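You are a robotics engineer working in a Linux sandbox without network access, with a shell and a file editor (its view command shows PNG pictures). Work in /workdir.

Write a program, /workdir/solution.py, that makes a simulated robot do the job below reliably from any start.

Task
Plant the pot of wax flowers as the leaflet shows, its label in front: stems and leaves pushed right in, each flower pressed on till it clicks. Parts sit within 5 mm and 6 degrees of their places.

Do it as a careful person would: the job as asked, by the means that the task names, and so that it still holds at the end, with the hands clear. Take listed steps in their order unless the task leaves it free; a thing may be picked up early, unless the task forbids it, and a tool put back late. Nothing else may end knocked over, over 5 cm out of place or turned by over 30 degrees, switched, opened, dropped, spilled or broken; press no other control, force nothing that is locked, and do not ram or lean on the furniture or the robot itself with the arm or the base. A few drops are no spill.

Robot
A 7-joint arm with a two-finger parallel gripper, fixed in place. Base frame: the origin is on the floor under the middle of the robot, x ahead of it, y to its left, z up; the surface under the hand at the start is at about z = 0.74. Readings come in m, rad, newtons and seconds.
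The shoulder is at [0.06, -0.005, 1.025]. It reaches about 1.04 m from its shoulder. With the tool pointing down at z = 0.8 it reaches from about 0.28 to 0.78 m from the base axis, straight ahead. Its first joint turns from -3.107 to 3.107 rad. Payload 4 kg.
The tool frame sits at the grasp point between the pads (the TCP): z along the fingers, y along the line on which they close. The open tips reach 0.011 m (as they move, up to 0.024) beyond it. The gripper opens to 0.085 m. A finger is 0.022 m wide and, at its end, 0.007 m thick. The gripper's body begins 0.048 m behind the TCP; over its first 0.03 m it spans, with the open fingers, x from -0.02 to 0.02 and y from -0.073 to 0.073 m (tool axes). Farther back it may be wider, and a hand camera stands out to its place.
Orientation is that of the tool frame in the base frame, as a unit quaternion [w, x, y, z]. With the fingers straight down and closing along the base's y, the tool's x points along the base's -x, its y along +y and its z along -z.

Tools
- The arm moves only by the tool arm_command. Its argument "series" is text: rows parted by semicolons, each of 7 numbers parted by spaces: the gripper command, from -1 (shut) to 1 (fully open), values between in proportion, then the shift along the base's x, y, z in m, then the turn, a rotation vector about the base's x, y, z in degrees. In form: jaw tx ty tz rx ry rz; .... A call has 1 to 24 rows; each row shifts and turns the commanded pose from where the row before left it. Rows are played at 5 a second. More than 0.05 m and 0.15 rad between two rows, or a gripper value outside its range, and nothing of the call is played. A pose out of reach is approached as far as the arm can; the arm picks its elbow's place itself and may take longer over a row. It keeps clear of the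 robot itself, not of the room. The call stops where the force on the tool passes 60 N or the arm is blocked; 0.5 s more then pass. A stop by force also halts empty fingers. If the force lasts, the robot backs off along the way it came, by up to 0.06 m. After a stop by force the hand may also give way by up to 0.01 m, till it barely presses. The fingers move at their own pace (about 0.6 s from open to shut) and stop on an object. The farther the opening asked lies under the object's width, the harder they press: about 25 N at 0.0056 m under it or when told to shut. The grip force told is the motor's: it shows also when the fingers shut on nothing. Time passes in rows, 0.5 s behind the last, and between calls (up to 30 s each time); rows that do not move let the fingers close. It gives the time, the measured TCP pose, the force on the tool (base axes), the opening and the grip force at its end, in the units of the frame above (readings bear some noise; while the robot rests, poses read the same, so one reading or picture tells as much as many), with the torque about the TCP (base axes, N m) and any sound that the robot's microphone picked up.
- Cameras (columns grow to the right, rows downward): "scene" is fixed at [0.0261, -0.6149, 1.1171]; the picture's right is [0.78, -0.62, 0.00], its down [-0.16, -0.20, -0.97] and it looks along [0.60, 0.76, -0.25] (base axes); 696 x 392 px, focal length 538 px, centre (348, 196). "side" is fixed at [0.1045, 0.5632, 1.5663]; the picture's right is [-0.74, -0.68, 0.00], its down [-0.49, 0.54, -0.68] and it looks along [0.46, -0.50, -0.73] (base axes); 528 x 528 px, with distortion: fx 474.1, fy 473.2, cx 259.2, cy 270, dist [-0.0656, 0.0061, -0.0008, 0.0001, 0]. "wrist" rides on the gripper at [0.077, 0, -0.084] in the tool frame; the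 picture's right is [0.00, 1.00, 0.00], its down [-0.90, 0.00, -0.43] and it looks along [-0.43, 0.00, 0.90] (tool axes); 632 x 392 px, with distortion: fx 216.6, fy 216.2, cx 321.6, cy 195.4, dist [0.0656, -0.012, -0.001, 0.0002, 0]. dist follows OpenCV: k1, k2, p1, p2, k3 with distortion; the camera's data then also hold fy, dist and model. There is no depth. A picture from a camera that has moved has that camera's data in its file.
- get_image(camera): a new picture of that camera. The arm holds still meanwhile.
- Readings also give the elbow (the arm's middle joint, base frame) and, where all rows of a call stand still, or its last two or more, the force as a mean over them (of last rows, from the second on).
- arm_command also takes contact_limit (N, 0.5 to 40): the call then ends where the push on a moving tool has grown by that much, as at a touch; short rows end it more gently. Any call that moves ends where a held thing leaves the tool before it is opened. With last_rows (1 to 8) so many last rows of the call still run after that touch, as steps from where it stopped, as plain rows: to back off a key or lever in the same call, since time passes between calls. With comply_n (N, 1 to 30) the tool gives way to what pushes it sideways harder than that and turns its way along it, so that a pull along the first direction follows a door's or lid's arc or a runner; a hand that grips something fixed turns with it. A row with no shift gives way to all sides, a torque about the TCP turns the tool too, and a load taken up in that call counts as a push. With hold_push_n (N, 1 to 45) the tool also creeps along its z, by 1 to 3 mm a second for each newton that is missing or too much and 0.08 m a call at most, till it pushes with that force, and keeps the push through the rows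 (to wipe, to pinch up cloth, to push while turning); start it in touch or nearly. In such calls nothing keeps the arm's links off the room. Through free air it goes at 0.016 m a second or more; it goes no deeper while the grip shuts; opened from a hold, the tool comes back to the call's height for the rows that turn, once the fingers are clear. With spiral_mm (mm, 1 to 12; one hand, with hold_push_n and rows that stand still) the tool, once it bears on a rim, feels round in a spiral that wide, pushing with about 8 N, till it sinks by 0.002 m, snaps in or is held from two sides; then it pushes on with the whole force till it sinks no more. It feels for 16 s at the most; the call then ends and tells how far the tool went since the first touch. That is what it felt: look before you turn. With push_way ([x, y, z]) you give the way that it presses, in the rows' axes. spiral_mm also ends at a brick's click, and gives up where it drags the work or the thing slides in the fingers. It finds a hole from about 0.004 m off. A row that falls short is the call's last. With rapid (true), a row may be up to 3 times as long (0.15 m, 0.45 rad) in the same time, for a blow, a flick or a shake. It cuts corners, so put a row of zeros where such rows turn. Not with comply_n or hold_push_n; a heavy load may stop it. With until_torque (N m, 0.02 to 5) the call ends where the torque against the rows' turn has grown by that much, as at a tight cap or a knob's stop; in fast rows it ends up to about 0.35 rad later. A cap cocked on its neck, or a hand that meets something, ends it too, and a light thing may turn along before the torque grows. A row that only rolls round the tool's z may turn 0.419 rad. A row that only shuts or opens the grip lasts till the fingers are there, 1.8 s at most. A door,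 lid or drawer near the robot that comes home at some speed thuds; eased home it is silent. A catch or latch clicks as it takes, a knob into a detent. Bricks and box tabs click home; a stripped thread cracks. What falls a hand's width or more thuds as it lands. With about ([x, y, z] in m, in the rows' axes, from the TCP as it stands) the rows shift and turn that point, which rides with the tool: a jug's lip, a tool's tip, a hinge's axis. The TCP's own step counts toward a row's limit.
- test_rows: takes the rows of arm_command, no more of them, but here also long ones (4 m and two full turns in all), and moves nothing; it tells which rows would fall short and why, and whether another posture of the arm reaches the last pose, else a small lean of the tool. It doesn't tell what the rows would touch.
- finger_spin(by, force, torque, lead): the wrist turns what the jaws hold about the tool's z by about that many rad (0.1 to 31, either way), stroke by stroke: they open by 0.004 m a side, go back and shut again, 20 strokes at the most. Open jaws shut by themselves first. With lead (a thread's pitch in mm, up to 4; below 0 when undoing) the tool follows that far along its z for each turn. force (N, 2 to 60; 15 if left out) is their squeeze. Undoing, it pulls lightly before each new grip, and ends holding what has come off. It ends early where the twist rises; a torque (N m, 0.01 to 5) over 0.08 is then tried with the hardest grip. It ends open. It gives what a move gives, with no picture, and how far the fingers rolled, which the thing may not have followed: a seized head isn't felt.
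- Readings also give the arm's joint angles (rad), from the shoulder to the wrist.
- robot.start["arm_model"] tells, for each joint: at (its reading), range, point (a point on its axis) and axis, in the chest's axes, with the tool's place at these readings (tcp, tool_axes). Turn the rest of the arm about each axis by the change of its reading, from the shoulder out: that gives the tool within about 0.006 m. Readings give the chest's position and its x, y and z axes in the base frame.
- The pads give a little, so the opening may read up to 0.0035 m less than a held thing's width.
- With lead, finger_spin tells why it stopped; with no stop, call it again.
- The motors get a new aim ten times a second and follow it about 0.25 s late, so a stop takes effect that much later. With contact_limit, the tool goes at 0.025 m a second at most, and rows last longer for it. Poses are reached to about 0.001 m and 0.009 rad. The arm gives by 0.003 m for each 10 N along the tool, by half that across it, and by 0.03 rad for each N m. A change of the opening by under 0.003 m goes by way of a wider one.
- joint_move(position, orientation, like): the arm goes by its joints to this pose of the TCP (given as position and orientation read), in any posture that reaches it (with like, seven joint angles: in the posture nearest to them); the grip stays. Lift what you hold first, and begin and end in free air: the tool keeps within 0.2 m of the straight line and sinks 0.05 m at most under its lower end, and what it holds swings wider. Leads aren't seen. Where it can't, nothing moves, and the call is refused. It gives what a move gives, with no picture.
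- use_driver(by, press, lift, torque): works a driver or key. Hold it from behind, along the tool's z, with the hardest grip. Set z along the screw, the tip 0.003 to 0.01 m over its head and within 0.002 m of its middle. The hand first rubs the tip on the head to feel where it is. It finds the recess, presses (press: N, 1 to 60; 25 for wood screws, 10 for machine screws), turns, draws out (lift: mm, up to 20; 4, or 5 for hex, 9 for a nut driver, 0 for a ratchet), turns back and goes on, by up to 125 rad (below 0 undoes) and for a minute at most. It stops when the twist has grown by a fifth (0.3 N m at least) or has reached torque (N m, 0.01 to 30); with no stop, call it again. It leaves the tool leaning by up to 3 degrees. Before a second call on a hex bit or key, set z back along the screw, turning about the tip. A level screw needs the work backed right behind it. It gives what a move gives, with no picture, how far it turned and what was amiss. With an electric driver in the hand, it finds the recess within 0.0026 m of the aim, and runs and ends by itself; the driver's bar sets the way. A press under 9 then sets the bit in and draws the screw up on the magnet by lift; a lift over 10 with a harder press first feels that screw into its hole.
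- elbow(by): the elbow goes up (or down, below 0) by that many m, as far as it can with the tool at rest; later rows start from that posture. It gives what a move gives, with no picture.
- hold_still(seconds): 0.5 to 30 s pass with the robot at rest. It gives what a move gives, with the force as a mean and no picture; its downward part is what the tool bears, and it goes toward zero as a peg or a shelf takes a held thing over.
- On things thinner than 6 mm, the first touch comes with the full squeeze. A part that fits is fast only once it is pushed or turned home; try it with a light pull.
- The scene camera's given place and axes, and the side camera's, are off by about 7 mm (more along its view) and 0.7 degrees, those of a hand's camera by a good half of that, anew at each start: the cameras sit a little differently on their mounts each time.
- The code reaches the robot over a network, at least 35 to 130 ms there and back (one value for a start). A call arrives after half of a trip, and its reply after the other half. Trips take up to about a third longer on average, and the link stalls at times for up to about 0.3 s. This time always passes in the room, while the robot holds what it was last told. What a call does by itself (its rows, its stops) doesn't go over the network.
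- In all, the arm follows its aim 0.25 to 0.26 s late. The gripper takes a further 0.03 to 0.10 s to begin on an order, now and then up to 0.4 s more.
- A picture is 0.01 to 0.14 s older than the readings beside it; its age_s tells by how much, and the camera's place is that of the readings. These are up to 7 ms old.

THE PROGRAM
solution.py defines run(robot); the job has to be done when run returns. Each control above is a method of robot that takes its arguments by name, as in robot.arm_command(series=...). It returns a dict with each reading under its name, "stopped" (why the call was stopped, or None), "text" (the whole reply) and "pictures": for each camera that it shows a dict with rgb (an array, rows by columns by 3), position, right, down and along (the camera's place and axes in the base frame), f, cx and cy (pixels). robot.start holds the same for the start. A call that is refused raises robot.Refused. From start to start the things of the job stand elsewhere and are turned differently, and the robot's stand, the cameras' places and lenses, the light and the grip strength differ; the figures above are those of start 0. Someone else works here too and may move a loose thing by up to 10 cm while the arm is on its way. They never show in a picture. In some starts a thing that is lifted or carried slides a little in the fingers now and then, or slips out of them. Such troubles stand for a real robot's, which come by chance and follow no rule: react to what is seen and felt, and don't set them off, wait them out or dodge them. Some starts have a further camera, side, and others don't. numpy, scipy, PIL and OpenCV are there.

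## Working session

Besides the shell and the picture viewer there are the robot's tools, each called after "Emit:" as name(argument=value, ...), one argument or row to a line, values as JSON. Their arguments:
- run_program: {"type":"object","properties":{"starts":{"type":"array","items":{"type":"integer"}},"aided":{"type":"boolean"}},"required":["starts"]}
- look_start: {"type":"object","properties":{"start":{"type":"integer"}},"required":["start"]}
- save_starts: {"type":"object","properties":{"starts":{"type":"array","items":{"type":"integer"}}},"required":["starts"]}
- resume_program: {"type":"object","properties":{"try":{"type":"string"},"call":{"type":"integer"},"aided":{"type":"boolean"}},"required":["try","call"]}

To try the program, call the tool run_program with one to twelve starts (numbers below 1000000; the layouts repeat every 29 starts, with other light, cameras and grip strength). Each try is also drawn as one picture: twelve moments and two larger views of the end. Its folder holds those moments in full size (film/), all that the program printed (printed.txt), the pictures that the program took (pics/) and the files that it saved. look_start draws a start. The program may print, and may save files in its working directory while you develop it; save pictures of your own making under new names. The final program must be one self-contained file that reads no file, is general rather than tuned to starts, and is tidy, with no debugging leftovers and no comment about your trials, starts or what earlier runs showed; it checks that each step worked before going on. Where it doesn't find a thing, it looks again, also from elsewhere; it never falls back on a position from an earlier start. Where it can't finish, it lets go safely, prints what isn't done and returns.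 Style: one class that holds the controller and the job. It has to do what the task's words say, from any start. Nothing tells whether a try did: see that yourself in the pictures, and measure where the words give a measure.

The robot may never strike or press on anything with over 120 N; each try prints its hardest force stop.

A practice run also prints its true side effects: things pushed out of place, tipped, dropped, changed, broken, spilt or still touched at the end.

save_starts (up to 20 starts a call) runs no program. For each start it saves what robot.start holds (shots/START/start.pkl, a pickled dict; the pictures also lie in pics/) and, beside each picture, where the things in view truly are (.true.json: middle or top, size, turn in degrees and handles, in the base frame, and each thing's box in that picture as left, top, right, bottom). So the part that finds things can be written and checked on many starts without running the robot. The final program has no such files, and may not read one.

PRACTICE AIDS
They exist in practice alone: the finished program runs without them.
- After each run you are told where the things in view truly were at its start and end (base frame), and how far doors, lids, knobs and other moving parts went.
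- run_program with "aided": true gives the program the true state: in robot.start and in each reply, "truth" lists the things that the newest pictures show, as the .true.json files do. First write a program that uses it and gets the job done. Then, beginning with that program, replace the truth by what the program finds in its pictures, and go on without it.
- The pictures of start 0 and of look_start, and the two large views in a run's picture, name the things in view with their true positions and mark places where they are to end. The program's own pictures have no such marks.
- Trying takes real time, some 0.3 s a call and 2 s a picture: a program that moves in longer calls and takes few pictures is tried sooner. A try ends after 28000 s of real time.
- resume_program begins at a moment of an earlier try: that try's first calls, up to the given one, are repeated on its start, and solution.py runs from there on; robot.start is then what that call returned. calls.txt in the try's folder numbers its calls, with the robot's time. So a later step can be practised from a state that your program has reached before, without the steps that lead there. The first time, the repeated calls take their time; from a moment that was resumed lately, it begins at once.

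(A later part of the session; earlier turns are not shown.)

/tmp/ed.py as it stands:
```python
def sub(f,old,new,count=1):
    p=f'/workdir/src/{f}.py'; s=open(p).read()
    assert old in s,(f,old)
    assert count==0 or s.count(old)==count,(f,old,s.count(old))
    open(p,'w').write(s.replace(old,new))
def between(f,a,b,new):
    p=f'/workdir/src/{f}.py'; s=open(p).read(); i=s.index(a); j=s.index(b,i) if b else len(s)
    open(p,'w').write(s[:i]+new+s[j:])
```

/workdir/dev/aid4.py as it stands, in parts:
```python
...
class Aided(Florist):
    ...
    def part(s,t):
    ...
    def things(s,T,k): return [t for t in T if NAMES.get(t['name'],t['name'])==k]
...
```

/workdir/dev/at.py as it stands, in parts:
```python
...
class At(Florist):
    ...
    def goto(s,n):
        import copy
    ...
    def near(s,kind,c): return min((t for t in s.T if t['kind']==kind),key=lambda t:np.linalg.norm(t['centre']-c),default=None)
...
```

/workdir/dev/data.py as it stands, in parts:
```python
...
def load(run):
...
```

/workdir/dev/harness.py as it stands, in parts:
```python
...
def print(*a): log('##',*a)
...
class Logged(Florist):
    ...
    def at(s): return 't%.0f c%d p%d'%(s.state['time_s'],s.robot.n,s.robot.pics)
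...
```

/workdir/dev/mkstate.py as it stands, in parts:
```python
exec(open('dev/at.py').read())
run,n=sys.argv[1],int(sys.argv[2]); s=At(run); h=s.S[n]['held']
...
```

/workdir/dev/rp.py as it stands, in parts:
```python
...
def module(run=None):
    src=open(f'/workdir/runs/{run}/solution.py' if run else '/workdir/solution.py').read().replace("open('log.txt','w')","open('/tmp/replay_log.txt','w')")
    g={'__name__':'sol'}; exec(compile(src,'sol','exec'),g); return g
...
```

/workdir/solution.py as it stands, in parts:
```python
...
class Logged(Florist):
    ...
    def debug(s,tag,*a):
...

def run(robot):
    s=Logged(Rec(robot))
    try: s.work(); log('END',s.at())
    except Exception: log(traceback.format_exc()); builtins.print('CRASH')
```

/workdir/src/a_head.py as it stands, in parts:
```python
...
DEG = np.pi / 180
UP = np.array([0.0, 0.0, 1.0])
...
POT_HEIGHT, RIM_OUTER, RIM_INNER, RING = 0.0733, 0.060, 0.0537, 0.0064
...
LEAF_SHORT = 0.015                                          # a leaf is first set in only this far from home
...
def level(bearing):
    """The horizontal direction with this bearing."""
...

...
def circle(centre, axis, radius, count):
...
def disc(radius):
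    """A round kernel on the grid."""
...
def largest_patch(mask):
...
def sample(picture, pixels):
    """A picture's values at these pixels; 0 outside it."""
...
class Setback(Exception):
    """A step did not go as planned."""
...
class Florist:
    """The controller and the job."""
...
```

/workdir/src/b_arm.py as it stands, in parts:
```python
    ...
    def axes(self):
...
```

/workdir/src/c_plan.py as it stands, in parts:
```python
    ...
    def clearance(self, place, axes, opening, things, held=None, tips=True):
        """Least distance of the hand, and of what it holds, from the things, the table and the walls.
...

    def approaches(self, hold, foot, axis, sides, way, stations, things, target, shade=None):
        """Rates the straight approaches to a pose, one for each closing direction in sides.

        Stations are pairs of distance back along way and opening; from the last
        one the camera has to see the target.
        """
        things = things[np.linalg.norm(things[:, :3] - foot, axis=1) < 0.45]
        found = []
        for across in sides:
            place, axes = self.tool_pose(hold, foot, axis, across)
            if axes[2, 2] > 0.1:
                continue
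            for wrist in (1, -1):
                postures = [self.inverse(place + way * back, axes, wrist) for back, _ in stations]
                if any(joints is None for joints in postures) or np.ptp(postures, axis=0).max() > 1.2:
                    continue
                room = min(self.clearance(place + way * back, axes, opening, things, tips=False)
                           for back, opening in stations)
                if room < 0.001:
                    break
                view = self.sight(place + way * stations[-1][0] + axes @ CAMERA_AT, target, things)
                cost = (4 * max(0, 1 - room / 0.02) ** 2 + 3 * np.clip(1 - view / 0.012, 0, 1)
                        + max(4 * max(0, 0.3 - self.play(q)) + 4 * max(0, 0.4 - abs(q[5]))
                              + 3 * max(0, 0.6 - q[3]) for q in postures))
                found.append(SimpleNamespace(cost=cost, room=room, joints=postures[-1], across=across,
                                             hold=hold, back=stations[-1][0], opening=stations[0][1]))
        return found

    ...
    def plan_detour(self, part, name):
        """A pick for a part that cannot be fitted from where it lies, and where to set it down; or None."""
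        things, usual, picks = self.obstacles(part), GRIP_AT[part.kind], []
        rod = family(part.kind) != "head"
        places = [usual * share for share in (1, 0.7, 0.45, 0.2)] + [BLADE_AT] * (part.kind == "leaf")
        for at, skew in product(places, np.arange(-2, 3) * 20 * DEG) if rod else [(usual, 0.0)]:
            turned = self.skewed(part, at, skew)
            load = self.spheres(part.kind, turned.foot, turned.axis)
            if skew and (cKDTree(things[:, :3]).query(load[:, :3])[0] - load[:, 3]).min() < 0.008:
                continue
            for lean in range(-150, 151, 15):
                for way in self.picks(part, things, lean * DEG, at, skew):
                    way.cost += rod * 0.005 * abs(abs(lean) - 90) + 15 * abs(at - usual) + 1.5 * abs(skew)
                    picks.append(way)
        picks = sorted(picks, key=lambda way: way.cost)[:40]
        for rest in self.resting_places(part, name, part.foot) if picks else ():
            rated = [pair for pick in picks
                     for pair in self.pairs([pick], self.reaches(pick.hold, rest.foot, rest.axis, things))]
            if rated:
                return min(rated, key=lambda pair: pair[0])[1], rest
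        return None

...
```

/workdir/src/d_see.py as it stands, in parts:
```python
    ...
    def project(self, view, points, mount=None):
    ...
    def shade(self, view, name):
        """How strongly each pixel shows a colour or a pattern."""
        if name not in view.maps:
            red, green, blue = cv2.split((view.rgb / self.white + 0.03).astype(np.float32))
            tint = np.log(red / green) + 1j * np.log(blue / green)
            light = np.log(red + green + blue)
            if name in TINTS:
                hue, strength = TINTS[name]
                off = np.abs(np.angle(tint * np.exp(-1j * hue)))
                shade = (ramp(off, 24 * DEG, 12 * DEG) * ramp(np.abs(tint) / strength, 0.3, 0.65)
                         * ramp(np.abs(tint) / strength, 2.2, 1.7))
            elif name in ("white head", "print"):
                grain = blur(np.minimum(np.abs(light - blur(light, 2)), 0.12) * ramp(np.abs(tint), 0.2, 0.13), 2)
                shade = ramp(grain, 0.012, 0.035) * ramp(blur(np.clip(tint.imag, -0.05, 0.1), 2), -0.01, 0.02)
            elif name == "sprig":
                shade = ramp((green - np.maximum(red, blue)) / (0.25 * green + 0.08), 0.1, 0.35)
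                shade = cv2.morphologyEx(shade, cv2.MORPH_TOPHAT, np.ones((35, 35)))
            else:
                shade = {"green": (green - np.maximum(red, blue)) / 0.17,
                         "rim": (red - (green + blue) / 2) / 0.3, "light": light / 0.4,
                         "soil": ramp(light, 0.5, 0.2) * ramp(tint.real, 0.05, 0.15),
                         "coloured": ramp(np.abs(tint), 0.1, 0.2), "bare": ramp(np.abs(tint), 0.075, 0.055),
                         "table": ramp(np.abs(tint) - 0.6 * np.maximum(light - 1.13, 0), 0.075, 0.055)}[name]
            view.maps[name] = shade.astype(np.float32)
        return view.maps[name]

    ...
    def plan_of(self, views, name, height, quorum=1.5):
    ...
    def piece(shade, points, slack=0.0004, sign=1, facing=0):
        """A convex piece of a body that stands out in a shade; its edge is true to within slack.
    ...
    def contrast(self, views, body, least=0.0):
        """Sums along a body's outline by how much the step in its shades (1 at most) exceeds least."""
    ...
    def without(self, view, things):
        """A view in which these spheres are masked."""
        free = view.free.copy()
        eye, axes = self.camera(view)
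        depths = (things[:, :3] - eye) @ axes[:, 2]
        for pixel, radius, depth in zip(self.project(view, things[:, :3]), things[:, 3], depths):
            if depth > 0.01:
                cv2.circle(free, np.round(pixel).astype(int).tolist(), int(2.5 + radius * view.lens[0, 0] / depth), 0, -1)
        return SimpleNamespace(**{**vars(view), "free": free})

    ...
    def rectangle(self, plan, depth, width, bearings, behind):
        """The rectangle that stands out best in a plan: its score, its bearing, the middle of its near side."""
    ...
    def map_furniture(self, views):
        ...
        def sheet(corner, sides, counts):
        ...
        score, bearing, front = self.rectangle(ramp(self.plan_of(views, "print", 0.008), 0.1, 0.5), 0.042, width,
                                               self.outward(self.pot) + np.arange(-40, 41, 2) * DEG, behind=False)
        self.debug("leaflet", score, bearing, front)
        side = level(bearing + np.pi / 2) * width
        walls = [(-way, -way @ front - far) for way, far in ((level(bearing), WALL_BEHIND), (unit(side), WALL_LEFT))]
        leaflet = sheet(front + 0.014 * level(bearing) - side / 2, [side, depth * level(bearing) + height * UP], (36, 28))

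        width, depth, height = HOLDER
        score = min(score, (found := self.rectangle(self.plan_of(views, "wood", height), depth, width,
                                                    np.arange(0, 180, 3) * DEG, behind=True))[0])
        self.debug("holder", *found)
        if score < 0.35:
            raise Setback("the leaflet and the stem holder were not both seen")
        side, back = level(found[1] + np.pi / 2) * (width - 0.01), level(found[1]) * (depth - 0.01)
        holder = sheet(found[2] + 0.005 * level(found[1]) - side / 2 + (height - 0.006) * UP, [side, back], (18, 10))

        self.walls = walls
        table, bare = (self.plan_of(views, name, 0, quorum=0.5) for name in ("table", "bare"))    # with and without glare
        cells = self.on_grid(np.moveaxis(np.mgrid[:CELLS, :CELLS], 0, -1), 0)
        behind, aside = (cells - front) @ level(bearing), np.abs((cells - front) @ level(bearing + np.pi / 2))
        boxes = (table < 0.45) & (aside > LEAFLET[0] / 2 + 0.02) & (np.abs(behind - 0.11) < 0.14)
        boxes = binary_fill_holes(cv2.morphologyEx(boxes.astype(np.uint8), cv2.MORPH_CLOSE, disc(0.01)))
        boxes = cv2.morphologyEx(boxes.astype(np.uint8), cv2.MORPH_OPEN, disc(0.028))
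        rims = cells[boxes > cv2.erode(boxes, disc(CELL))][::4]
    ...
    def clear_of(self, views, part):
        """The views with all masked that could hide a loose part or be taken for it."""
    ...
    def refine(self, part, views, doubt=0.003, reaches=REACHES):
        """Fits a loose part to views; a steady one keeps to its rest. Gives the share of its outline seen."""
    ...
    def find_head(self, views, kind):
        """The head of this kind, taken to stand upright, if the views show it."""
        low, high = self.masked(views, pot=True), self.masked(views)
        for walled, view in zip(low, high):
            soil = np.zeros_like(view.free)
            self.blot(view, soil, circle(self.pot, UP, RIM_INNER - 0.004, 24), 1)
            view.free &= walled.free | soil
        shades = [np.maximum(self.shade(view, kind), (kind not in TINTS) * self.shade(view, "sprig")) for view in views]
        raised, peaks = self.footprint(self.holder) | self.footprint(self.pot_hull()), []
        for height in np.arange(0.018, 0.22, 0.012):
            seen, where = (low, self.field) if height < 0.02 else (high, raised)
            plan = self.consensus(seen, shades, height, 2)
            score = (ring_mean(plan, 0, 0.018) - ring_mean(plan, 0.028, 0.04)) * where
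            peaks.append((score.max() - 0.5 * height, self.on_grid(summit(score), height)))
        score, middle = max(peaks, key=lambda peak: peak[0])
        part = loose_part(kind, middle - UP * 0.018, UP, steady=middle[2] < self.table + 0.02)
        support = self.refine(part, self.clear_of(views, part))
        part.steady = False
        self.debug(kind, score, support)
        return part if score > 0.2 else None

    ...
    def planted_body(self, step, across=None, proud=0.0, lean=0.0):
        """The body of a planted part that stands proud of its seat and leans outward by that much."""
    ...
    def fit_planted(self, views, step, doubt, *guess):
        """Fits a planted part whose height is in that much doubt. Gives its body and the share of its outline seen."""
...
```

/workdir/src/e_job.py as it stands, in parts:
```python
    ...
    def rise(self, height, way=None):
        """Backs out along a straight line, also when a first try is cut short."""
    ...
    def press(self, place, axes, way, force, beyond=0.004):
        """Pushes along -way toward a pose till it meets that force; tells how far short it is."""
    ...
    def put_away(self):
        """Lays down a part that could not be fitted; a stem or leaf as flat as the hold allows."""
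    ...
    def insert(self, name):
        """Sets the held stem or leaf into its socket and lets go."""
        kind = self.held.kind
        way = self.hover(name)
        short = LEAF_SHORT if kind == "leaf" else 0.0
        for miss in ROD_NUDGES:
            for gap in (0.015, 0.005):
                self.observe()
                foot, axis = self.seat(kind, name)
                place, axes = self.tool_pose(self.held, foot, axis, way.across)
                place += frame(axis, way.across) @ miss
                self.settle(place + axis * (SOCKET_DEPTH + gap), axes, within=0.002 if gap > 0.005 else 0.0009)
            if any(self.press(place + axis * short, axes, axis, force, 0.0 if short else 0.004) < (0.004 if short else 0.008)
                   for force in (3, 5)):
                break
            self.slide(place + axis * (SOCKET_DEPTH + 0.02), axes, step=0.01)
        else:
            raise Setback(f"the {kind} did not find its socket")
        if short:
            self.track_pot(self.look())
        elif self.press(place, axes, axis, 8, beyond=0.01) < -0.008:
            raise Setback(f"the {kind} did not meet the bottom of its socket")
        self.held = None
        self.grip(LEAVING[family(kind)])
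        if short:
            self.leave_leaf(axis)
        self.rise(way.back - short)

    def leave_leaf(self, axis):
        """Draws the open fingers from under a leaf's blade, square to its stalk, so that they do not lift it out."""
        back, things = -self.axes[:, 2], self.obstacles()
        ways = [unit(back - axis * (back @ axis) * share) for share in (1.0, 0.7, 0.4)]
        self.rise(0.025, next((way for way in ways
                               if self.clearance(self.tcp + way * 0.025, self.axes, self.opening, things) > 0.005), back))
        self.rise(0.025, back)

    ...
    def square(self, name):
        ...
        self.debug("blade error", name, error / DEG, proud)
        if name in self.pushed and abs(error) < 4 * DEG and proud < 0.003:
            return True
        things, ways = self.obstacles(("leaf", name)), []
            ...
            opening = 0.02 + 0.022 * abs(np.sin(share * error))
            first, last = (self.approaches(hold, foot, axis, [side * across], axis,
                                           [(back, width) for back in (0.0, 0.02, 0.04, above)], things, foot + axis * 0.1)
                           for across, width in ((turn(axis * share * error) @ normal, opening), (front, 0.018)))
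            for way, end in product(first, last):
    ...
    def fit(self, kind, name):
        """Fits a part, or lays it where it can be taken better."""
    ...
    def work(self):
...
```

View /workdir/pics/a.png

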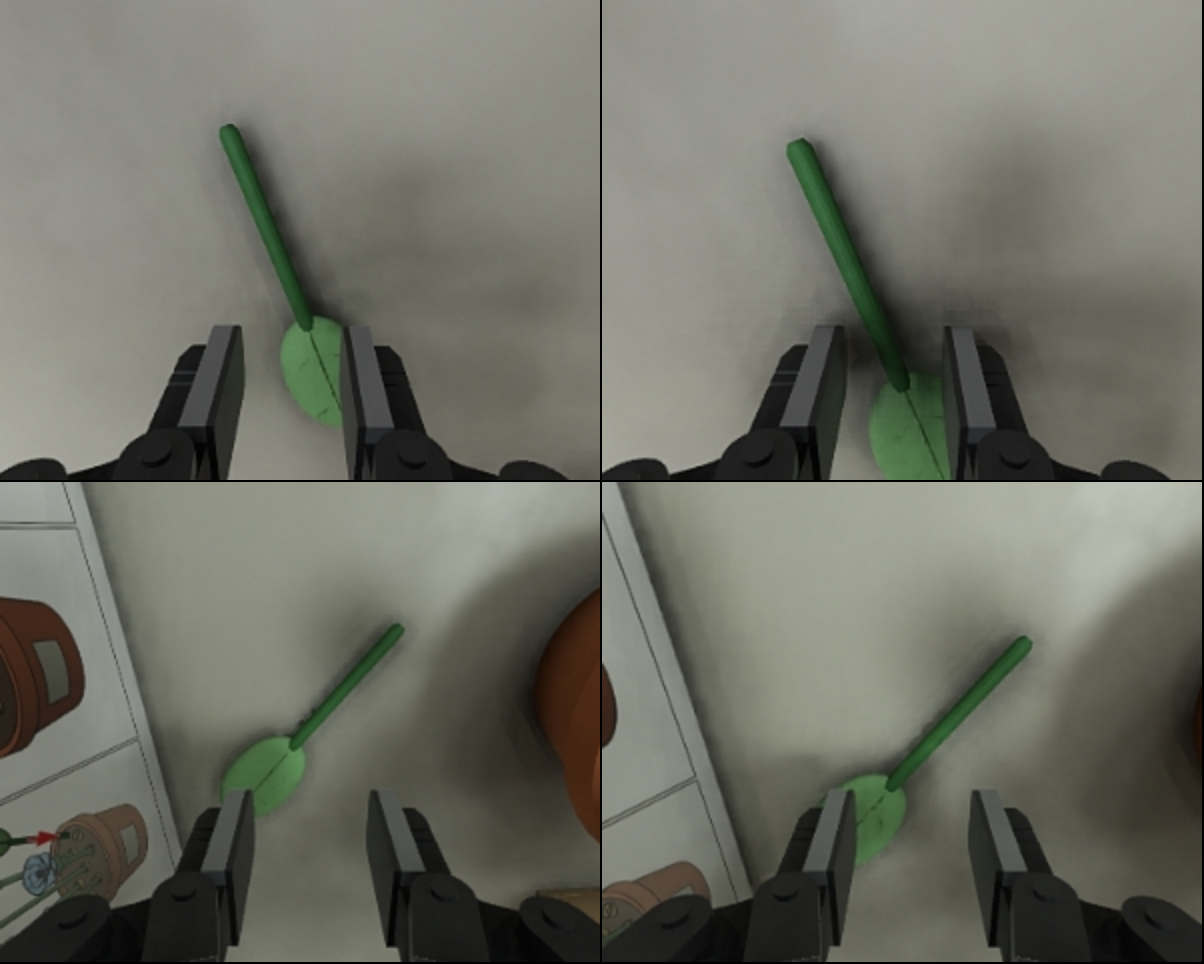

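```bash
cd /workdir; cat > /tmp/e1.py <<'EOF'
exec(open('/tmp/ed.py').read())
sub('c_plan','''            if skew and (cKDTree(things[:, :3]).query(load[:, :3])[0] - load[:, 3]).min() < 0.008:
                continue
''','''            on_blade = part.kind == "leaf" and at == usual
            if skew and (on_blade or (cdist(load[:, :3], things[:, :3]) - load[:, 3:]).min() < 0.008):
                continue
''')
sub('c_plan','things, target, shade=None):','things, target):')
sub('d_see','''        support = self.refine(part, self.clear_of(views, part))
        part.steady = False
        self.debug(kind, score, support)
''','''        self.refine(part, self.clear_of(views, part))
        part.steady = False
        self.debug(kind, score)
''')
sub('d_see','''        score = min(score, (found := self.rectangle(self.plan_of(views, "wood", height), depth, width,
                                                    np.arange(0, 180, 3) * DEG, behind=True))[0])
        self.debug("holder", *found)
        if score < 0.35:
            raise Setback("the leaflet and the stem holder were not both seen")
        side, back = level(found[1] + np.pi / 2) * (width - 0.01), level(found[1]) * (depth - 0.01)
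        holder = sheet(found[2] + 0.005 * level(found[1]) - side / 2 + (height - 0.006) * UP, [side, back], (18, 10))
''','''        match, heading, edge = self.rectangle(self.plan_of(views, "wood", height), depth, width,
                                              np.arange(0, 180, 3) * DEG, behind=True)
        self.debug("holder", match)
        if min(score, match) < 0.35:
            raise Setback("the leaflet and the stem holder were not both seen")
        side, back = level(heading + np.pi / 2) * (width - 0.01), level(heading) * (depth - 0.01)
        holder = sheet(edge + 0.005 * level(heading) - side / 2 + (height - 0.006) * UP, [side, back], (18, 10))
''')
EOF
python /tmp/e1.py
cat > final.sh <<'EOF'
#!/bin/bash
cd /workdir; (cat src/a_head.py src/b_arm.py; echo; cat src/c_plan.py src/d_see.py src/e_job.py | grep -v '^ *self\.debug('; printf '\n\ndef run(robot):\n    Florist(robot).work()\n') | cat -s | python -c "
import sys,re
s=sys.stdin.read()
s=re.sub(r'\n\n(def |class )',r'\n\n\n\1',s)
open('solution.py','w').write(s)"
python -m py_compile solution.py; python -m pyflakes solution.py 2>/dev/null; awk 'length>120{print FILENAME":"FNR": "length}' solution.py | wc -l; wc -l solution.py
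EOF
chmod +x final.sh; ./final.sh; cat src/*.py | grep -v '^ *self\.debug(' | awk 'length>120'; head -5 runs/036_start27/calls.txt
```

```text
18
1817 solution.py
            shown = (sample(view.free, pixels) > 0.99) & (piece.facing * (points * (eye - points))[:, :2].sum(1) > -5e-4)
            shift = offsets[best] + 0.125 * np.clip((after - before) / np.maximum(2 * peak - before - after, 1e-3), -4, 4)
            return np.concatenate([((self.project(view, place + points @ axes.T, mount) - pixels) * normals).sum(1) / slack
                cv2.circle(free, np.round(pixel).astype(int).tolist(), int(2.5 + radius * view.lens[0, 0] / depth), 0, -1)
        leaflet = sheet(front + 0.014 * level(bearing) - side / 2, [side, depth * level(bearing) + height * UP], (36, 28))
        table, bare = (self.plan_of(views, name, 0, quorum=0.5) for name in ("table", "bare"))    # with and without glare
        bare = cv2.erode(largest_patch(cv2.morphologyEx(bare, cv2.MORPH_OPEN, disc(0.012))).astype(np.uint8), disc(0.045))
        """Corrects the hold of a stem or leaf. That it has slid or swung shows only with its foot against a clear ground."""
        guesses = sorted(product(circle(np.zeros(3), axis, 1.0, 24)[:12], np.arange(0, 0.025, 0.006), np.array([1, 3, 6]) * DEG),
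        body, support = max((self.fit_planted(views, step, 0.003, *guess) for guess in guesses[:6]), key=lambda fit: fit[1])
                ways.append(SimpleNamespace(cost=4 * max(0, 1 - room / 0.01) + lean, joints=joints, axes=axes, back=back))
            if any(self.press(place + axis * short, axes, axis, force, 0.0 if short else 0.004) < (0.004 if short else 0.008)
                               if self.clearance(self.tcp + way * 0.025, self.axes, self.opening, things) > 0.005), back))
        """Presses the held head down; tells whether it clicked. One that sticks on its peg is let go to right itself."""
                                           [(back, width) for back in (0.0, 0.02, 0.04, above)], things, foot + axis * 0.1)
        return things[(np.linalg.norm(things[:, :2] - self.pot[:2], axis=1) > RIM_OUTER) | (things[:, 2] < self.table + 0.012)]
        """Moves a leaf away from the pot while that is still empty and can itself give way; tells whether none is near."""
                if (detour is None or detour[0].cost > 3) and shift is not None and np.linalg.norm(self.pot - self.home) < 0.02:
1 1.2 s arm_command
2 5.6 s joint_move
3 10.1 s joint_move
4 10.1 s get_image
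5 12.6 s joint_move
```

```bash
cd /workdir; cat > /tmp/e1.py <<'EOF'
exec(open('/tmp/ed.py').read())
sub('d_see','''            shown = (sample(view.free, pixels) > 0.99) & (piece.facing * (points * (eye - points))[:, :2].sum(1) > -5e-4)
''','''            toward_eye = (points * (eye - points))[:, :2].sum(1)
            shown = (sample(view.free, pixels) > 0.99) & (piece.facing * toward_eye > -5e-4)
''')
sub('d_see','''            shift = offsets[best] + 0.125 * np.clip((after - before) / np.maximum(2 * peak - before - after, 1e-3), -4, 4)
''','''            bend = np.maximum(2 * peak - before - after, 1e-3)
            shift = offsets[best] + 0.125 * np.clip((after - before) / bend, -4, 4)
''')
sub('d_see','''            return np.concatenate([((self.project(view, place + points @ axes.T, mount) - pixels) * normals).sum(1) / slack
                                   for view, (points, normals, pixels, slack, _) in found])
''','''            return np.concatenate([
                ((self.project(view, place + points @ axes.T, mount) - pixels) * normals).sum(1) / slack
                for view, (points, normals, pixels, slack, _) in found])
''')
sub('d_see','''        for pixel, radius, depth in zip(self.project(view, things[:, :3]), things[:, 3], depths):
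            if depth > 0.01:
                cv2.circle(free, np.round(pixel).astype(int).tolist(), int(2.5 + radius * view.lens[0, 0] / depth), 0, -1)
''','''        for pixel, radius, depth in zip(np.round(self.project(view, things[:, :3])), things[:, 3], depths):
            if depth > 0.01:
                cv2.circle(free, pixel.astype(int).tolist(), int(2.5 + radius * view.lens[0, 0] / depth), 0, -1)
''')
sub('d_see','''        leaflet = sheet(front + 0.014 * level(bearing) - side / 2, [side, depth * level(bearing) + height * UP], (36, 28))
''','''        slope = depth * level(bearing) + height * UP
        leaflet = sheet(front + 0.014 * level(bearing) - side / 2, [side, slope], (36, 28))
''')
sub('d_see','''("table", "bare"))    # with and without glare
''','''("table", "bare"))
''')
sub('d_see','''        """How strongly each pixel shows a colour or a pattern."""''','''        """How strongly each pixel shows a colour or a pattern. "table" takes in glare, "bare" does not."""''')
sub('d_see','''        bare = cv2.erode(largest_patch(cv2.morphologyEx(bare, cv2.MORPH_OPEN, disc(0.012))).astype(np.uint8), disc(0.045))
''','''        bare = largest_patch(cv2.morphologyEx(bare, cv2.MORPH_OPEN, disc(0.012)))
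        bare = cv2.erode(bare.astype(np.uint8), disc(0.045))
''')
sub('d_see','''"""Corrects the hold of a stem or leaf. That it has slid or swung shows only with its foot against a clear ground."""''','''"""Corrects the hold of a stem or leaf; a slide or swing shows only with its foot against a clear ground."""''')
sub('d_see','''        guesses = sorted(product(circle(np.zeros(3), axis, 1.0, 24)[:12], np.arange(0, 0.025, 0.006), np.array([1, 3, 6]) * DEG),
                         key=lambda guess: -self.contrast(clear, self.planted_body(step, *guess), 0.25))
        body, support = max((self.fit_planted(views, step, 0.003, *guess) for guess in guesses[:6]), key=lambda fit: fit[1])
''','''        guesses = product(circle(np.zeros(3), axis, 1.0, 24)[:12], np.arange(0, 0.025, 0.006), np.radians([1, 3, 6]))
        guesses = sorted(guesses, key=lambda guess: -self.contrast(clear, self.planted_body(step, *guess), 0.25))
        fits = [self.fit_planted(views, step, 0.003, *guess) for guess in guesses[:6]]
        body, support = max(fits, key=lambda fit: fit[1])
''')
sub('e_job','''                ways.append(SimpleNamespace(cost=4 * max(0, 1 - room / 0.01) + lean, joints=joints, axes=axes, back=back))
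''','''                cost = 4 * max(0, 1 - room / 0.01) + lean
                ways.append(SimpleNamespace(cost=cost, joints=joints, axes=axes, back=back))
''')
sub('e_job','''        short = LEAF_SHORT if kind == "leaf" else 0.0
''','''        short, beyond, within = (LEAF_SHORT, 0.0, 0.004) if kind == "leaf" else (0.0, 0.004, 0.008)
''')
sub('e_job','''            if any(self.press(place + axis * short, axes, axis, force, 0.0 if short else 0.004) < (0.004 if short else 0.008)
                   for force in (3, 5)):
''','''            if any(self.press(place + axis * short, axes, axis, force, beyond) < within for force in (3, 5)):
''')
sub('e_job','''        self.rise(0.025, next((way for way in ways
                               if self.clearance(self.tcp + way * 0.025, self.axes, self.opening, things) > 0.005), back))
''','''        ways = [way for way in ways if self.clearance(self.tcp + way * 0.025, self.axes, self.opening, things) > 0.005]
        self.rise(0.025, ways[0] if ways else back)
''')
sub('e_job','''"""Presses the held head down; tells whether it clicked. One that sticks on its peg is let go to right itself."""''','''"""Presses the held head down; tells whether it clicked. One that sticks is let go to right itself."""''')
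sub('e_job','''            first, last = (self.approaches(hold, foot, axis, [side * across], axis,
                                           [(back, width) for back in (0.0, 0.02, 0.04, above)], things, foot + axis * 0.1)
''','''            backs = (0.0, 0.02, 0.04, above)
            first, last = (self.approaches(hold, foot, axis, [side * across], axis, [(back, width) for back in backs],
                                           things, foot + axis * 0.1)
''')
sub('e_job','''        return things[(np.linalg.norm(things[:, :2] - self.pot[:2], axis=1) > RIM_OUTER) | (things[:, 2] < self.table + 0.012)]
''','''        outside = np.linalg.norm(things[:, :2] - self.pot[:2], axis=1) > RIM_OUTER
        return things[outside | (things[:, 2] < self.table + 0.012)]
''')
sub('e_job','''"""Moves a leaf away from the pot while that is still empty and can itself give way; tells whether none is near."""''','''"""Moves a leaf away from the pot while that is empty and can itself give way; tells whether none is near."""''')
sub('e_job','''                if (detour is None or detour[0].cost > 3) and shift is not None and np.linalg.norm(self.pot - self.home) < 0.02:
''','''                cramped = detour is None or detour[0].cost > 3
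                if cramped and shift is not None and np.linalg.norm(self.pot - self.home) < 0.02:
''')
EOF
python /tmp/e1.py; ./final.sh
cat > /tmp/t14.py <<'EOF'
exec(open('dev/at.py').read())
import time
class Stop(Exception): pass
for run in ('034_start21','034_start14','033_start8','033_start18'):
  s=At(run); seen=set()
  def sd(rest): raise Stop(rest)
  s.set_down=sd
  for n in s.S:
    h=s.S[n]['held']
    if h is None or 'insert' not in s.S[n]['by'] and 'crown' not in s.S[n]['by']: continue
    key=(h.kind,len(s.S[n]['planted']))
    if key in seen: continue
    seen.add(key); s.goto(n); t=time.time()
    try: s.put_away()
    except Stop as e: print('%s:%d'%(h.kind,np.degrees(np.arcsin(e.args[0].axis[2]))),end=' ')
    except Setback as e: print('\n FAIL',run,n,e)
  print()
EOF
python /tmp/t14.py
```

```text
0
1826 solution.py
long stem:15 medium stem:30 medium stem:30 short stem:30 short stem:30 blue head:90 pink head:90 white head:90 orange head:90 red head:90 leaf:0 
long stem:30 medium stem:15 medium stem:0 short stem:30 short stem:30 blue head:90 pink head:90 white head:90 orange head:90 red head:90 leaf:0 leaf:0 
long stem:30 medium stem:15 medium stem:30 short stem:30 short stem:30 blue head:90 pink head:90 white head:90 orange head:90 red head:90 leaf:0 leaf:0 
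long stem:15 medium stem:15 medium stem:0 short stem:30 short stem:30 blue head:90 pink head:90 white head:90 orange head:90 red head:90 leaf:0 leaf:0 
```

Emit:
run_program(
  starts=[1015,1016,1017,1018,1019,1020,1021,1022,1023,1024],
)

```text
start 1015: the program ran to its end; ended at 1080 s after 722 calls; force stops 0; side effects: none; picture: runs/037_start1015/film.png
truly, at the start (base frame, m): clay flower pot middle [0.576, 0.153, 0.777], turned -96.0 degrees; short stem middle [0.621, 0.352, 0.789], turned -95.0 degrees; short stem middle [0.617, 0.303, 0.789], turned -95.0 degrees; medium stem middle [0.679, 0.372, 0.806], turned -95.0 degrees; medium stem middle [0.675, 0.322, 0.806], turned -95.0 degrees; long stem middle [0.686, 0.422, 0.824], turned -95.0 degrees; leaf pick middle [0.654, -0.102, 0.745], turned 61.0 degrees; leaf pick middle [0.505, 0.278, 0.745], turned -61.0 degrees; pink peony head middle [0.689, -0.192, 0.755], turned -148.0 degrees; blue blossom head middle [0.462, -0.034, 0.752], turned -27.0 degrees; orange succulent head middle [0.608, -0.008, 0.755], turned -24.0 degrees; white daisy head middle [0.584, -0.197, 0.75], turned 113.0 degrees; red rose head middle [0.452, 0.059, 0.759], turned -106.0 degrees; stem holder middle [0.649, 0.35, 0.756], turned -95.0 degrees
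truly, at the end (base frame, m): clay flower pot middle [0.618, 0.077, 0.777], turned -86.0 degrees; short stem middle [0.597, 0.053, 0.824], turned -85.0 degrees; short stem middle [0.593, 0.098, 0.824], turned -67.0 degrees; medium stem middle [0.646, 0.053, 0.841], turned -76.0 degrees; medium stem middle [0.642, 0.105, 0.841], turned -96.0 degrees; long stem middle [0.616, 0.078, 0.86], turned -85.0 degrees; leaf pick middle [0.621, 0.022, 0.838], turned 94.0 degrees; leaf pick middle [0.614, 0.132, 0.838], turned 93.0 degrees; pink peony head middle [0.583, 0.108, 0.875], turned -120.0 degrees; blue blossom head middle [0.588, 0.042, 0.871], turned -56.0 degrees; orange succulent head middle [0.655, 0.12, 0.908], turned -44.0 degrees; white daisy head middle [0.659, 0.041, 0.903], turned 133.0 degrees; red rose head middle [0.614, 0.079, 0.951], turned -155.0 degrees; flower pot leaflet middle [0.869, 0.11, 0.873], turned -90.0 degrees
Setback: the pot could not be measured.
Setback: the leaf is not in the hand.
The pot is planted.

start 1016: the program ran to its end; ended at 971 s after 621 calls; force stops 0; side effects: none; picture: runs/037_start1016/film.png
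truly, at the start (base frame, m): clay flower pot middle [0.496, 0.157, 0.777], turned -93.0 degrees; short stem middle [0.582, 0.345, 0.789], turned -90.0 degrees; short stem middle [0.582, 0.295, 0.789], turned -90.0 degrees; medium stem middle [0.638, 0.37, 0.806], turned -90.0 degrees; medium stem middle [0.638, 0.32, 0.806], turned -90.0 degrees; long stem middle [0.64, 0.421, 0.824], turned -90.0 degrees; leaf pick middle [0.46, 0.378, 0.745], turned -85.0 degrees; leaf pick middle [0.73, 0.244, 0.745], turned 143.0 degrees; pink peony head middle [0.706, 0.134, 0.755], turned 127.0 degrees; blue blossom head middle [0.399, -0.046, 0.752], turned -127.0 degrees; orange succulent head middle [0.692, -0.088, 0.755], turned -62.0 degrees; white daisy head middle [0.481, 0.005, 0.75], turned 12.0 degrees; red rose head middle [0.638, -0.179, 0.759], turned -68.0 degrees
truly, at the end (base frame, m): clay flower pot middle [0.503, 0.154, 0.777], turned -76.0 degrees; short stem middle [0.486, 0.127, 0.824], turned -157.0 degrees; short stem middle [0.475, 0.171, 0.824], turned -52.0 degrees; medium stem middle [0.534, 0.135, 0.841], turned -64.0 degrees; medium stem middle [0.522, 0.186, 0.841], turned -81.0 degrees; long stem middle [0.504, 0.154, 0.86], turned -79.0 degrees; leaf pick middle [0.49, 0.208, 0.838], turned -75.0 degrees; leaf pick middle [0.516, 0.101, 0.838], turned 104.0 degrees; pink peony head middle [0.463, 0.178, 0.875], turned 146.0 degrees; blue blossom head middle [0.478, 0.115, 0.871], turned -145.0 degrees; orange succulent head middle [0.532, 0.202, 0.908], turned -63.0 degrees; white daisy head middle [0.549, 0.126, 0.903], turned 49.0 degrees; red rose head middle [0.507, 0.153, 0.951], turned -48.0 degrees; stem holder middle [0.61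, 0.345, 0.756], turned -90.0 degrees
The pot is planted.

start 1017: the program ran to its end; ended at 1092 s after 717 calls; force stops 0; side effects: none; picture: runs/037_start1017/film.png
truly, at the start (base frame, m): clay flower pot middle [0.671, 0.154, 0.777], turned 6.0 degrees; short stem middle [0.513, 0.374, 0.789], turned -82.0 degrees; short stem middle [0.52, 0.324, 0.789], turned -82.0 degrees; medium stem middle [0.565, 0.407, 0.806], turned -82.0 degrees; medium stem middle [0.572, 0.357, 0.806], turned -82.0 degrees; long stem middle [0.559, 0.457, 0.824], turned -82.0 degrees; leaf pick middle [0.696, 0.353, 0.745], turned 68.0 degrees; leaf pick middle [0.494, 0.012, 0.745], turned -146.0 degrees; pink peony head middle [0.595, -0.004, 0.755], turned 98.0 degrees; blue blossom head middle [0.702, -0.272, 0.752], turned 38.0 degrees; orange succulent head middle [0.591, -0.178, 0.755], turned 28.0 degrees; white daisy head middle [0.682, 0.032, 0.75], turned 106.0 degrees; red rose head middle [0.597, -0.083, 0.759], turned 139.0 degrees
truly, at the end (base frame, m): clay flower pot middle [0.676, 0.156, 0.777], turned -75.0 degrees; short stem middle [0.66, 0.129, 0.824], turned -174.0 degrees; short stem middle [0.648, 0.173, 0.824], turned -71.0 degrees; medium stem middle [0.708, 0.137, 0.841], turned -111.0 degrees; medium stem middle [0.695, 0.188, 0.841], turned -122.0 degrees; long stem middle [0.677, 0.158, 0.86], turned -100.0 degrees; leaf pick middle [0.69, 0.103, 0.838], turned 104.0 degrees; leaf pick middle [0.662, 0.21, 0.838], turned 103.0 degrees; pink peony head middle [0.636, 0.179, 0.875], turned 139.0 degrees; blue blossom head middle [0.653, 0.118, 0.872], turned 107.0 degrees; orange succulent head middle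 [0.705, 0.205, 0.908], turned 38.0 degrees; white daisy head middle [0.724, 0.129, 0.903], turned -32.0 degrees; red rose head middle [0.679, 0.159, 0.951], turned 141.0 degrees; flower pot leaflet middle [0.869, 0.11, 0.873], turned -90.0 degrees; stem holder middle [0.541, 0.378, 0.756], turned -82.0 degrees
Setback: the red head was not seen from close by.
The pot is planted.

start 1018: the program ran to its end; ended at 1192 s after 750 calls; force stops 0; side effects: none; picture: runs/037_start1018/film.png
truly, at the start (base frame, m): clay flower pot middle [0.622, 0.03, 0.777], turned -100.0 degrees; short stem middle [0.582, 0.345, 0.789], turned -90.0 degrees; short stem middle [0.582, 0.295, 0.789], turned -90.0 degrees; medium stem middle [0.638, 0.37, 0.806], turned -90.0 degrees; medium stem middle [0.638, 0.32, 0.806], turned -90.0 degrees; long stem middle [0.64, 0.421, 0.824], turned -90.0 degrees; leaf pick middle [0.706, 0.248, 0.745], turned 150.0 degrees; leaf pick middle [0.478, 0.326, 0.745], turned 155.0 degrees; pink peony head middle [0.622, -0.151, 0.755], turned -119.0 degrees; blue blossom head middle [0.751, -0.169, 0.752], turned -106.0 degrees; orange succulent head middle [0.338, -0.142, 0.755], turned 102.0 degrees; white daisy head middle [0.709, 0.193, 0.75], turned -44.0 degrees; red rose head middle [0.661, -0.258, 0.759], turned -166.0 degrees; stem holder middle [0.61, 0.345, 0.756], turned -90.0 degrees
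truly, at the end (base frame, m): clay flower pot middle [0.628, 0.029, 0.777], turned -88.0 degrees; short stem middle [0.606, 0.006, 0.824], turned 169.0 degrees; short stem middle [0.604, 0.051, 0.824], turned -71.0 degrees; medium stem middle [0.655, 0.004, 0.841], turned -101.0 degrees; medium stem middle [0.653, 0.056, 0.841], turned -108.0 degrees; long stem middle [0.63, 0.029, 0.86], turned -120.0 degrees; leaf pick middle [0.626, 0.084, 0.838], turned 92.0 degrees; leaf pick middle [0.63, -0.026, 0.838], turned -88.0 degrees; pink peony head middle [0.594, 0.061, 0.875], turned -101.0 degrees; blue blossom head middle [0.595, -0.004, 0.871], turned -155.0 degrees; orange succulent head middle [0.666, 0.07, 0.908], turned 74.0 degrees; white daisy head middle [0.668, -0.008, 0.903], turned -7.0 degrees; red rose head middle [0.633, 0.029, 0.951], turned -146.0 degrees; flower pot leaflet middle [0.869, 0.11, 0.873], turned -90.0 degrees
Setback: the white head is not where it was.
Setback: the leaf is not in the hand.
The pot is planted.

start 1019: the program ran to its end; ended at 2592 s after 1512 calls; force stops 0; side effects: none; picture: runs/037_start1019/film.png
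truly, at the start (base frame, m): clay flower pot middle [0.6, -0.09, 0.777], turned -90.0 degrees; short stem middle [0.531, 0.177, 0.789], turned -75.0 degrees; short stem middle [0.544, 0.129, 0.789], turned -75.0 degrees; medium stem middle [0.578, 0.216, 0.806], turned -75.0 degrees; medium stem middle [0.591, 0.168, 0.806], turned -75.0 degrees; long stem middle [0.567, 0.265, 0.824], turned -75.0 degrees; leaf pick middle [0.481, -0.1, 0.745], turned 15.0 degrees; leaf pick middle [0.726, 0.172, 0.745], turned -77.0 degrees; pink peony head middle [0.545, -0.521, 0.755], turned 90.0 degrees; blue blossom head middle [0.7, -0.04, 0.752], turned -6.0 degrees; orange succulent head middle [0.572, -0.408, 0.755], turned -15.0 degrees; white daisy head middle [0.588, -0.267, 0.75], turned 61.0 degrees; red rose head middle [0.686, -0.29, 0.759], turned 22.0 degrees; flower pot leaflet middle [0.867, -0.145, 0.873], turned -90.0 degrees
truly, at the end (base frame, m): clay flower pot middle [0.603, -0.09, 0.777], turned -96.0 degrees; short stem middle [0.578, -0.111, 0.824], turned -148.0 degrees; short stem middle [0.582, -0.066, 0.824], turned -62.0 degrees; medium stem middle [0.626, -0.119, 0.841], turned -56.0 degrees; medium stem middle [0.631, -0.067, 0.841], turned -72.0 degrees; long stem middle [0.604, -0.089, 0.86], turned -65.0 degrees; leaf pick middle [0.608, -0.036, 0.838], turned -95.0 degrees; leaf pick middle [0.941, 0.153, 0.745], turned -119.0 degrees; pink peony head middle [0.573, -0.054, 0.875], turned -170.0 degrees; blue blossom head middle [0.567, -0.12, 0.871], turned -90.0 degrees; orange succulent head middle [0.646, -0.055, 0.908], turned -4.0 degrees; white daisy head middle [0.637, -0.133, 0.903], turned 59.0 degrees; red rose head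 middle [0.606, -0.087, 0.951], turned 1.0 degrees; flower pot leaflet middle [0.867, -0.145, 0.873], turned -90.0 degrees
Setback: the short stem is not in the hand.
Setback: the blue head is not where it was.
Setback: the leaf is not in its socket.
Setback: the leaf was not seen.
Setback: the leaf was not seen.
Setback: the leaf was not seen.
Setback: the leaf was not seen.
Setback: the leaf was not seen.
Setback: the leaf was not seen.
Setback: the leaf was not seen.
Setback: the leaf was not seen.
Setback: the leaf was not seen.
Setback: the leaf was not seen.
Setback: the leaf was not seen.
Setback: the leaf was not seen.
Setback: the leaf was not seen.
Setback: the leaf was not seen.
Not done: leaf (right).

start 1020: the program ran to its end; ended at 833 s after 602 calls; force stops 0; side effects: none; picture: runs/037_start1020/film.png
truly, at the start (base frame, m): clay flower pot middle [0.624, 0.128, 0.777], turned -68.0 degrees; short stem middle [0.523, 0.395, 0.789], turned -98.0 degrees; short stem middle [0.517, 0.345, 0.789], turned -98.0 degrees; medium stem middle [0.582, 0.412, 0.806], turned -98.0 degrees; medium stem middle [0.575, 0.362, 0.806], turned -98.0 degrees; long stem middle [0.591, 0.462, 0.824], turned -98.0 degrees; leaf pick middle [0.432, 0.21, 0.745], turned -140.0 degrees; leaf pick middle [0.813, 0.368, 0.745], turned -79.0 degrees; pink peony head middle [0.395, -0.15, 0.755], turned -179.0 degrees; blue blossom head middle [0.578, -0.241, 0.752], turned 120.0 degrees; orange succulent head middle [0.623, -0.153, 0.755], turned 94.0 degrees; white daisy head middle [0.56, -0.038, 0.75], turned 24.0 degrees; red rose head middle [0.694, -0.06, 0.759], turned 131.0 degrees; stem holder middle [0.551, 0.391, 0.756],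 turned -98.0 degrees
truly, at the end (base frame, m): clay flower pot middle [0.628, 0.13, 0.777], turned -75.0 degrees; short stem middle [0.612, 0.102, 0.824], turned 173.0 degrees; short stem middle [0.6, 0.146, 0.824], turned -109.0 degrees; medium stem middle [0.66, 0.112, 0.841], turned -99.0 degrees; medium stem middle [0.646, 0.162, 0.841], turned -131.0 degrees; long stem middle [0.628, 0.13, 0.86], turned -88.0 degrees; leaf pick middle [0.613, 0.183, 0.838], turned -74.0 degrees; leaf pick middle [0.643, 0.077, 0.838], turned -74.0 degrees; pink peony head middle [0.587, 0.154, 0.875], turned -96.0 degrees; blue blossom head middle [0.605, 0.091, 0.872], turned 110.0 degrees; orange succulent head middle [0.656, 0.179, 0.908], turned 93.0 degrees; white daisy head middle [0.676, 0.102, 0.903], turned 169.0 degrees; red rose head middle [0.628, 0.13, 0.951], turned 151.0 degrees; flower pot leaflet middle [0.869, 0.109, 0.873], turned -90.0 degrees; stem holder middle [0.551, 0.391, 0.756], turned -98.0 degrees
The pot is planted.

start 1021: the program ran to its end; ended at 1088 s after 719 calls; force stops 0; side effects: none; picture: runs/037_start1021/film.png
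truly, at the start (base frame, m): clay flower pot middle [0.59, -0.115, 0.777], turned 90.0 degrees; short stem middle [0.634, 0.122, 0.789], turned -74.0 degrees; short stem middle [0.647, 0.074, 0.789], turned -74.0 degrees; medium stem middle [0.68, 0.162, 0.806], turned -74.0 degrees; medium stem middle [0.694, 0.114, 0.806], turned -74.0 degrees; long stem middle [0.668, 0.211, 0.824], turned -74.0 degrees; leaf pick middle [0.804, 0.19, 0.745], turned 96.0 degrees; leaf pick middle [0.694, -0.044, 0.745], turned -53.0 degrees; pink peony head middle [0.46, -0.198, 0.755], turned 11.0 degrees; blue blossom head middle [0.505, -0.328, 0.752], turned -135.0 degrees; orange succulent head middle [0.54, -0.237, 0.755], turned -167.0 degrees; white daisy head middle [0.697, -0.383, 0.75], turned -151.0 degrees; red rose head middle [0.458, -0.092, 0.759], turned -170.0 degrees
truly, at the end (base frame, m): clay flower pot middle [0.599, -0.114, 0.777], turned -100.0 degrees; short stem middle [0.573, -0.133, 0.824], turned -163.0 degrees; short stem middle [0.581, -0.088, 0.824], turned -55.0 degrees; medium stem middle [0.62, -0.145, 0.841], turned -67.0 degrees; medium stem middle [0.63, -0.093, 0.841], turned -71.0 degrees; long stem middle [0.597, -0.113, 0.86], turned -95.0 degrees; leaf pick middle [0.589, -0.169, 0.838], turned -101.0 degrees; leaf pick middle [0.609, -0.06, 0.838], turned 80.0 degrees; pink peony head middle [0.572, -0.076, 0.875], turned 50.0 degrees; blue blossom head middle [0.561, -0.14, 0.871], turned -153.0 degrees; orange succulent head middle [0.645, -0.082, 0.908], turned -176.0 degrees; white daisy head middle [0.631, -0.16, 0.903], turned -161.0 degrees; red rose head middle [0.595, -0.112, 0.951], turned 170.0 degrees; flower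 pot leaflet middle [0.869, -0.09, 0.873], turned -90.0 degrees; stem holder middle [0.661, 0.13, 0.756], turned -74.0 degrees
The pot is planted.

start 1022: the program ran to its end; ended at 963 s after 654 calls; force stops 0; side effects: none; picture: runs/037_start1022/film.png
truly, at the start (base frame, m): clay flower pot middle [0.571, 0.113, 0.777], turned -115.0 degrees; short stem middle [0.536, 0.324, 0.789], turned -70.0 degrees; short stem middle [0.552, 0.276, 0.789], turned -70.0 degrees; medium stem middle [0.58, 0.366, 0.806], turned -70.0 degrees; medium stem middle [0.597, 0.319, 0.806], turned -70.0 degrees; long stem middle [0.565, 0.414, 0.824], turned -70.0 degrees; leaf pick middle [0.627, 0.541, 0.745], turned -89.0 degrees; leaf pick middle [0.726, 0.35, 0.745], turned 4.0 degrees; pink peony head middle [0.709, 0.006, 0.755], turned 165.0 degrees; blue blossom head middle [0.525, -0.054, 0.752], turned 85.0 degrees; orange succulent head middle [0.534, -0.237, 0.755], turned -48.0 degrees; white daisy head middle [0.705, -0.099, 0.75], turned 125.0 degrees; red rose head middle [0.718, -0.191, 0.759], turned -110.0 degrees
truly, at the end (base frame, m): clay flower pot middle [0.578, 0.112, 0.777], turned -83.0 degrees; short stem middle [0.558, 0.087, 0.824], turned -153.0 degrees; short stem middle [0.552, 0.132, 0.824], turned -63.0 degrees; medium stem middle [0.607, 0.089, 0.841], turned -73.0 degrees; medium stem middle [0.601, 0.142, 0.841], turned -70.0 degrees; long stem middle [0.576, 0.112, 0.86], turned -90.0 degrees; leaf pick middle [0.584, 0.058, 0.838], turned 96.0 degrees; leaf pick middle [0.571, 0.167, 0.838], turned 98.0 degrees; pink peony head middle [0.541, 0.14, 0.875], turned 109.0 degrees; blue blossom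 head middle [0.55, 0.077, 0.872], turned 55.0 degrees; orange succulent head middle [0.613, 0.157, 0.908], turned -57.0 degrees; white daisy head middle [0.621, 0.078, 0.903], turned 145.0 degrees; red rose head middle [0.573, 0.111, 0.951], turned -108.0 degrees; flower pot leaflet middle [0.869, 0.11, 0.873], turned -90.0 degrees; stem holder middle [0.562, 0.333, 0.756], turned -71.0 degrees
Setback: the pink head was not seen from close by.
The pot is planted.

start 1023: the program ran to its end; ended at 959 s after 643 calls; force stops 0; side effects: none; picture: runs/037_start1023/film.png
truly, at the start (base frame, m): clay flower pot middle [0.602, -0.062, 0.777], turned -171.0 degrees; short stem middle [0.541, 0.157, 0.789], turned -93.0 degrees; short stem middle [0.539, 0.107, 0.789], turned -93.0 degrees; medium stem middle [0.598, 0.179, 0.806], turned -93.0 degrees; medium stem middle [0.596, 0.129, 0.806], turned -93.0 degrees; long stem middle [0.603, 0.23, 0.824], turned -93.0 degrees; leaf pick middle [0.76, 0.162, 0.745], turned 15.0 degrees; leaf pick middle [0.421, -0.118, 0.745], turned 145.0 degrees; pink peony head middle [0.564, -0.56, 0.755], turned 138.0 degrees; blue blossom head middle [0.46, 0.059, 0.752], turned 64.0 degrees; orange succulent head middle [0.519, -0.469, 0.755], turned -87.0 degrees; white daisy head middle [0.59, -0.28, 0.75], turned 132.0 degrees; red rose head middle [0.696, -0.345, 0.759], turned -131.0 degrees; stem holder middle [0.569, 0.156, 0.756], turned -93.0 degrees
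truly, at the end (base frame, m): clay flower pot middle [0.609, -0.068, 0.777], turned -100.0 degrees; short stem middle [0.582, -0.087, 0.824], turned 180.0 degrees; short stem middle [0.59, -0.042, 0.824], turned -89.0 degrees; medium stem middle [0.63, -0.099, 0.841], turned -74.0 degrees; medium stem middle [0.639, -0.047, 0.841], turned -120.0 degrees; long stem middle [0.61, -0.07, 0.86], turned -103.0 degrees; leaf pick middle [0.599, -0.123, 0.838], turned -100.0 degrees; leaf pick middle [0.619, -0.014, 0.838], turned 79.0 degrees; pink peony head middle [0.582, -0.029, 0.875], turned -86.0 degrees; blue blossom head middle [0.572, -0.094, 0.872], turned 57.0 degrees; orange succulent head middle [0.655, -0.036, 0.908], turned -76.0 degrees; white daisy head middle [0.64, -0.114, 0.903], turned 132.0 degrees; red rose head middle [0.613, -0.071, 0.951], turned -81.0 degrees; flower pot leaflet middle [0.853, -0.18, 0.873], turned -90.0 degrees; stem holder middle [0.57, 0.156, 0.756], turned -93.0 degrees
The pot is planted.

start 1024: the program ran to its end; ended at 1045 s after 668 calls; force stops 0; side effects: none; picture: runs/037_start1024/film.png
truly, at the start (base frame, m): clay flower pot middle [0.649, -0.207, 0.777], turned -7.0 degrees; short stem middle [0.547, 0.016, 0.789], turned -73.0 degrees; short stem middle [0.562, -0.032, 0.789], turned -73.0 degrees; medium stem middle [0.593, 0.057, 0.806], turned -73.0 degrees; medium stem middle [0.608, 0.009, 0.806], turned -73.0 degrees; long stem middle [0.58, 0.106, 0.824], turned -73.0 degrees; leaf pick middle [0.732, -0.05, 0.745], turned 13.0 degrees; leaf pick middle [0.547, -0.159, 0.745], turned -4.0 degrees; pink peony head middle [0.773, -0.45, 0.755], turned -80.0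 degrees; blue blossom head middle [0.454, -0.283, 0.752], turned -122.0 degrees; orange succulent head middle [0.595, -0.405, 0.755], turned -138.0 degrees; white daisy head middle [0.737, -0.349, 0.75], turned 81.0 degrees; red rose head middle [0.436, -0.458, 0.759], turned -126.0 degrees; stem holder middle [0.574, 0.024, 0.756], turned -73.0 degrees
truly, at the end (base frame, m): clay flower pot middle [0.656, -0.209, 0.777], turned -105.0 degrees; short stem middle [0.628, -0.225, 0.824], turned -152.0 degrees; short stem middle [0.639, -0.181, 0.824], turned -62.0 degrees; medium stem middle [0.674, -0.241, 0.841], turned -126.0 degrees; medium stem middle [0.688, -0.19, 0.841], turned -151.0 degrees; long stem middle [0.654, -0.208, 0.86], turned -73.0 degrees; leaf pick middle [0.642, -0.262, 0.838], turned -104.0 degrees; leaf pick middle [0.67, -0.155, 0.838], turned -105.0 degrees; pink peony head middle [0.633, -0.169, 0.875], turned -160.0 degrees; blue blossom head middle [0.615, -0.232, 0.871], turned -130.0 degrees; orange succulent head middle [0.704, -0.181, 0.908], turned -135.0 degrees; white daisy head middle [0.683, -0.256, 0.903], turned 58.0 degrees; red rose head middle [0.652, -0.206, 0.951], turned -107.0 degrees; flower pot leaflet middle [0.919, -0.24, 0.873], turned -90.0 degrees; stem holder middle [0.574, 0.024, 0.756], turned -73.0 degrees
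The pot is planted.
```

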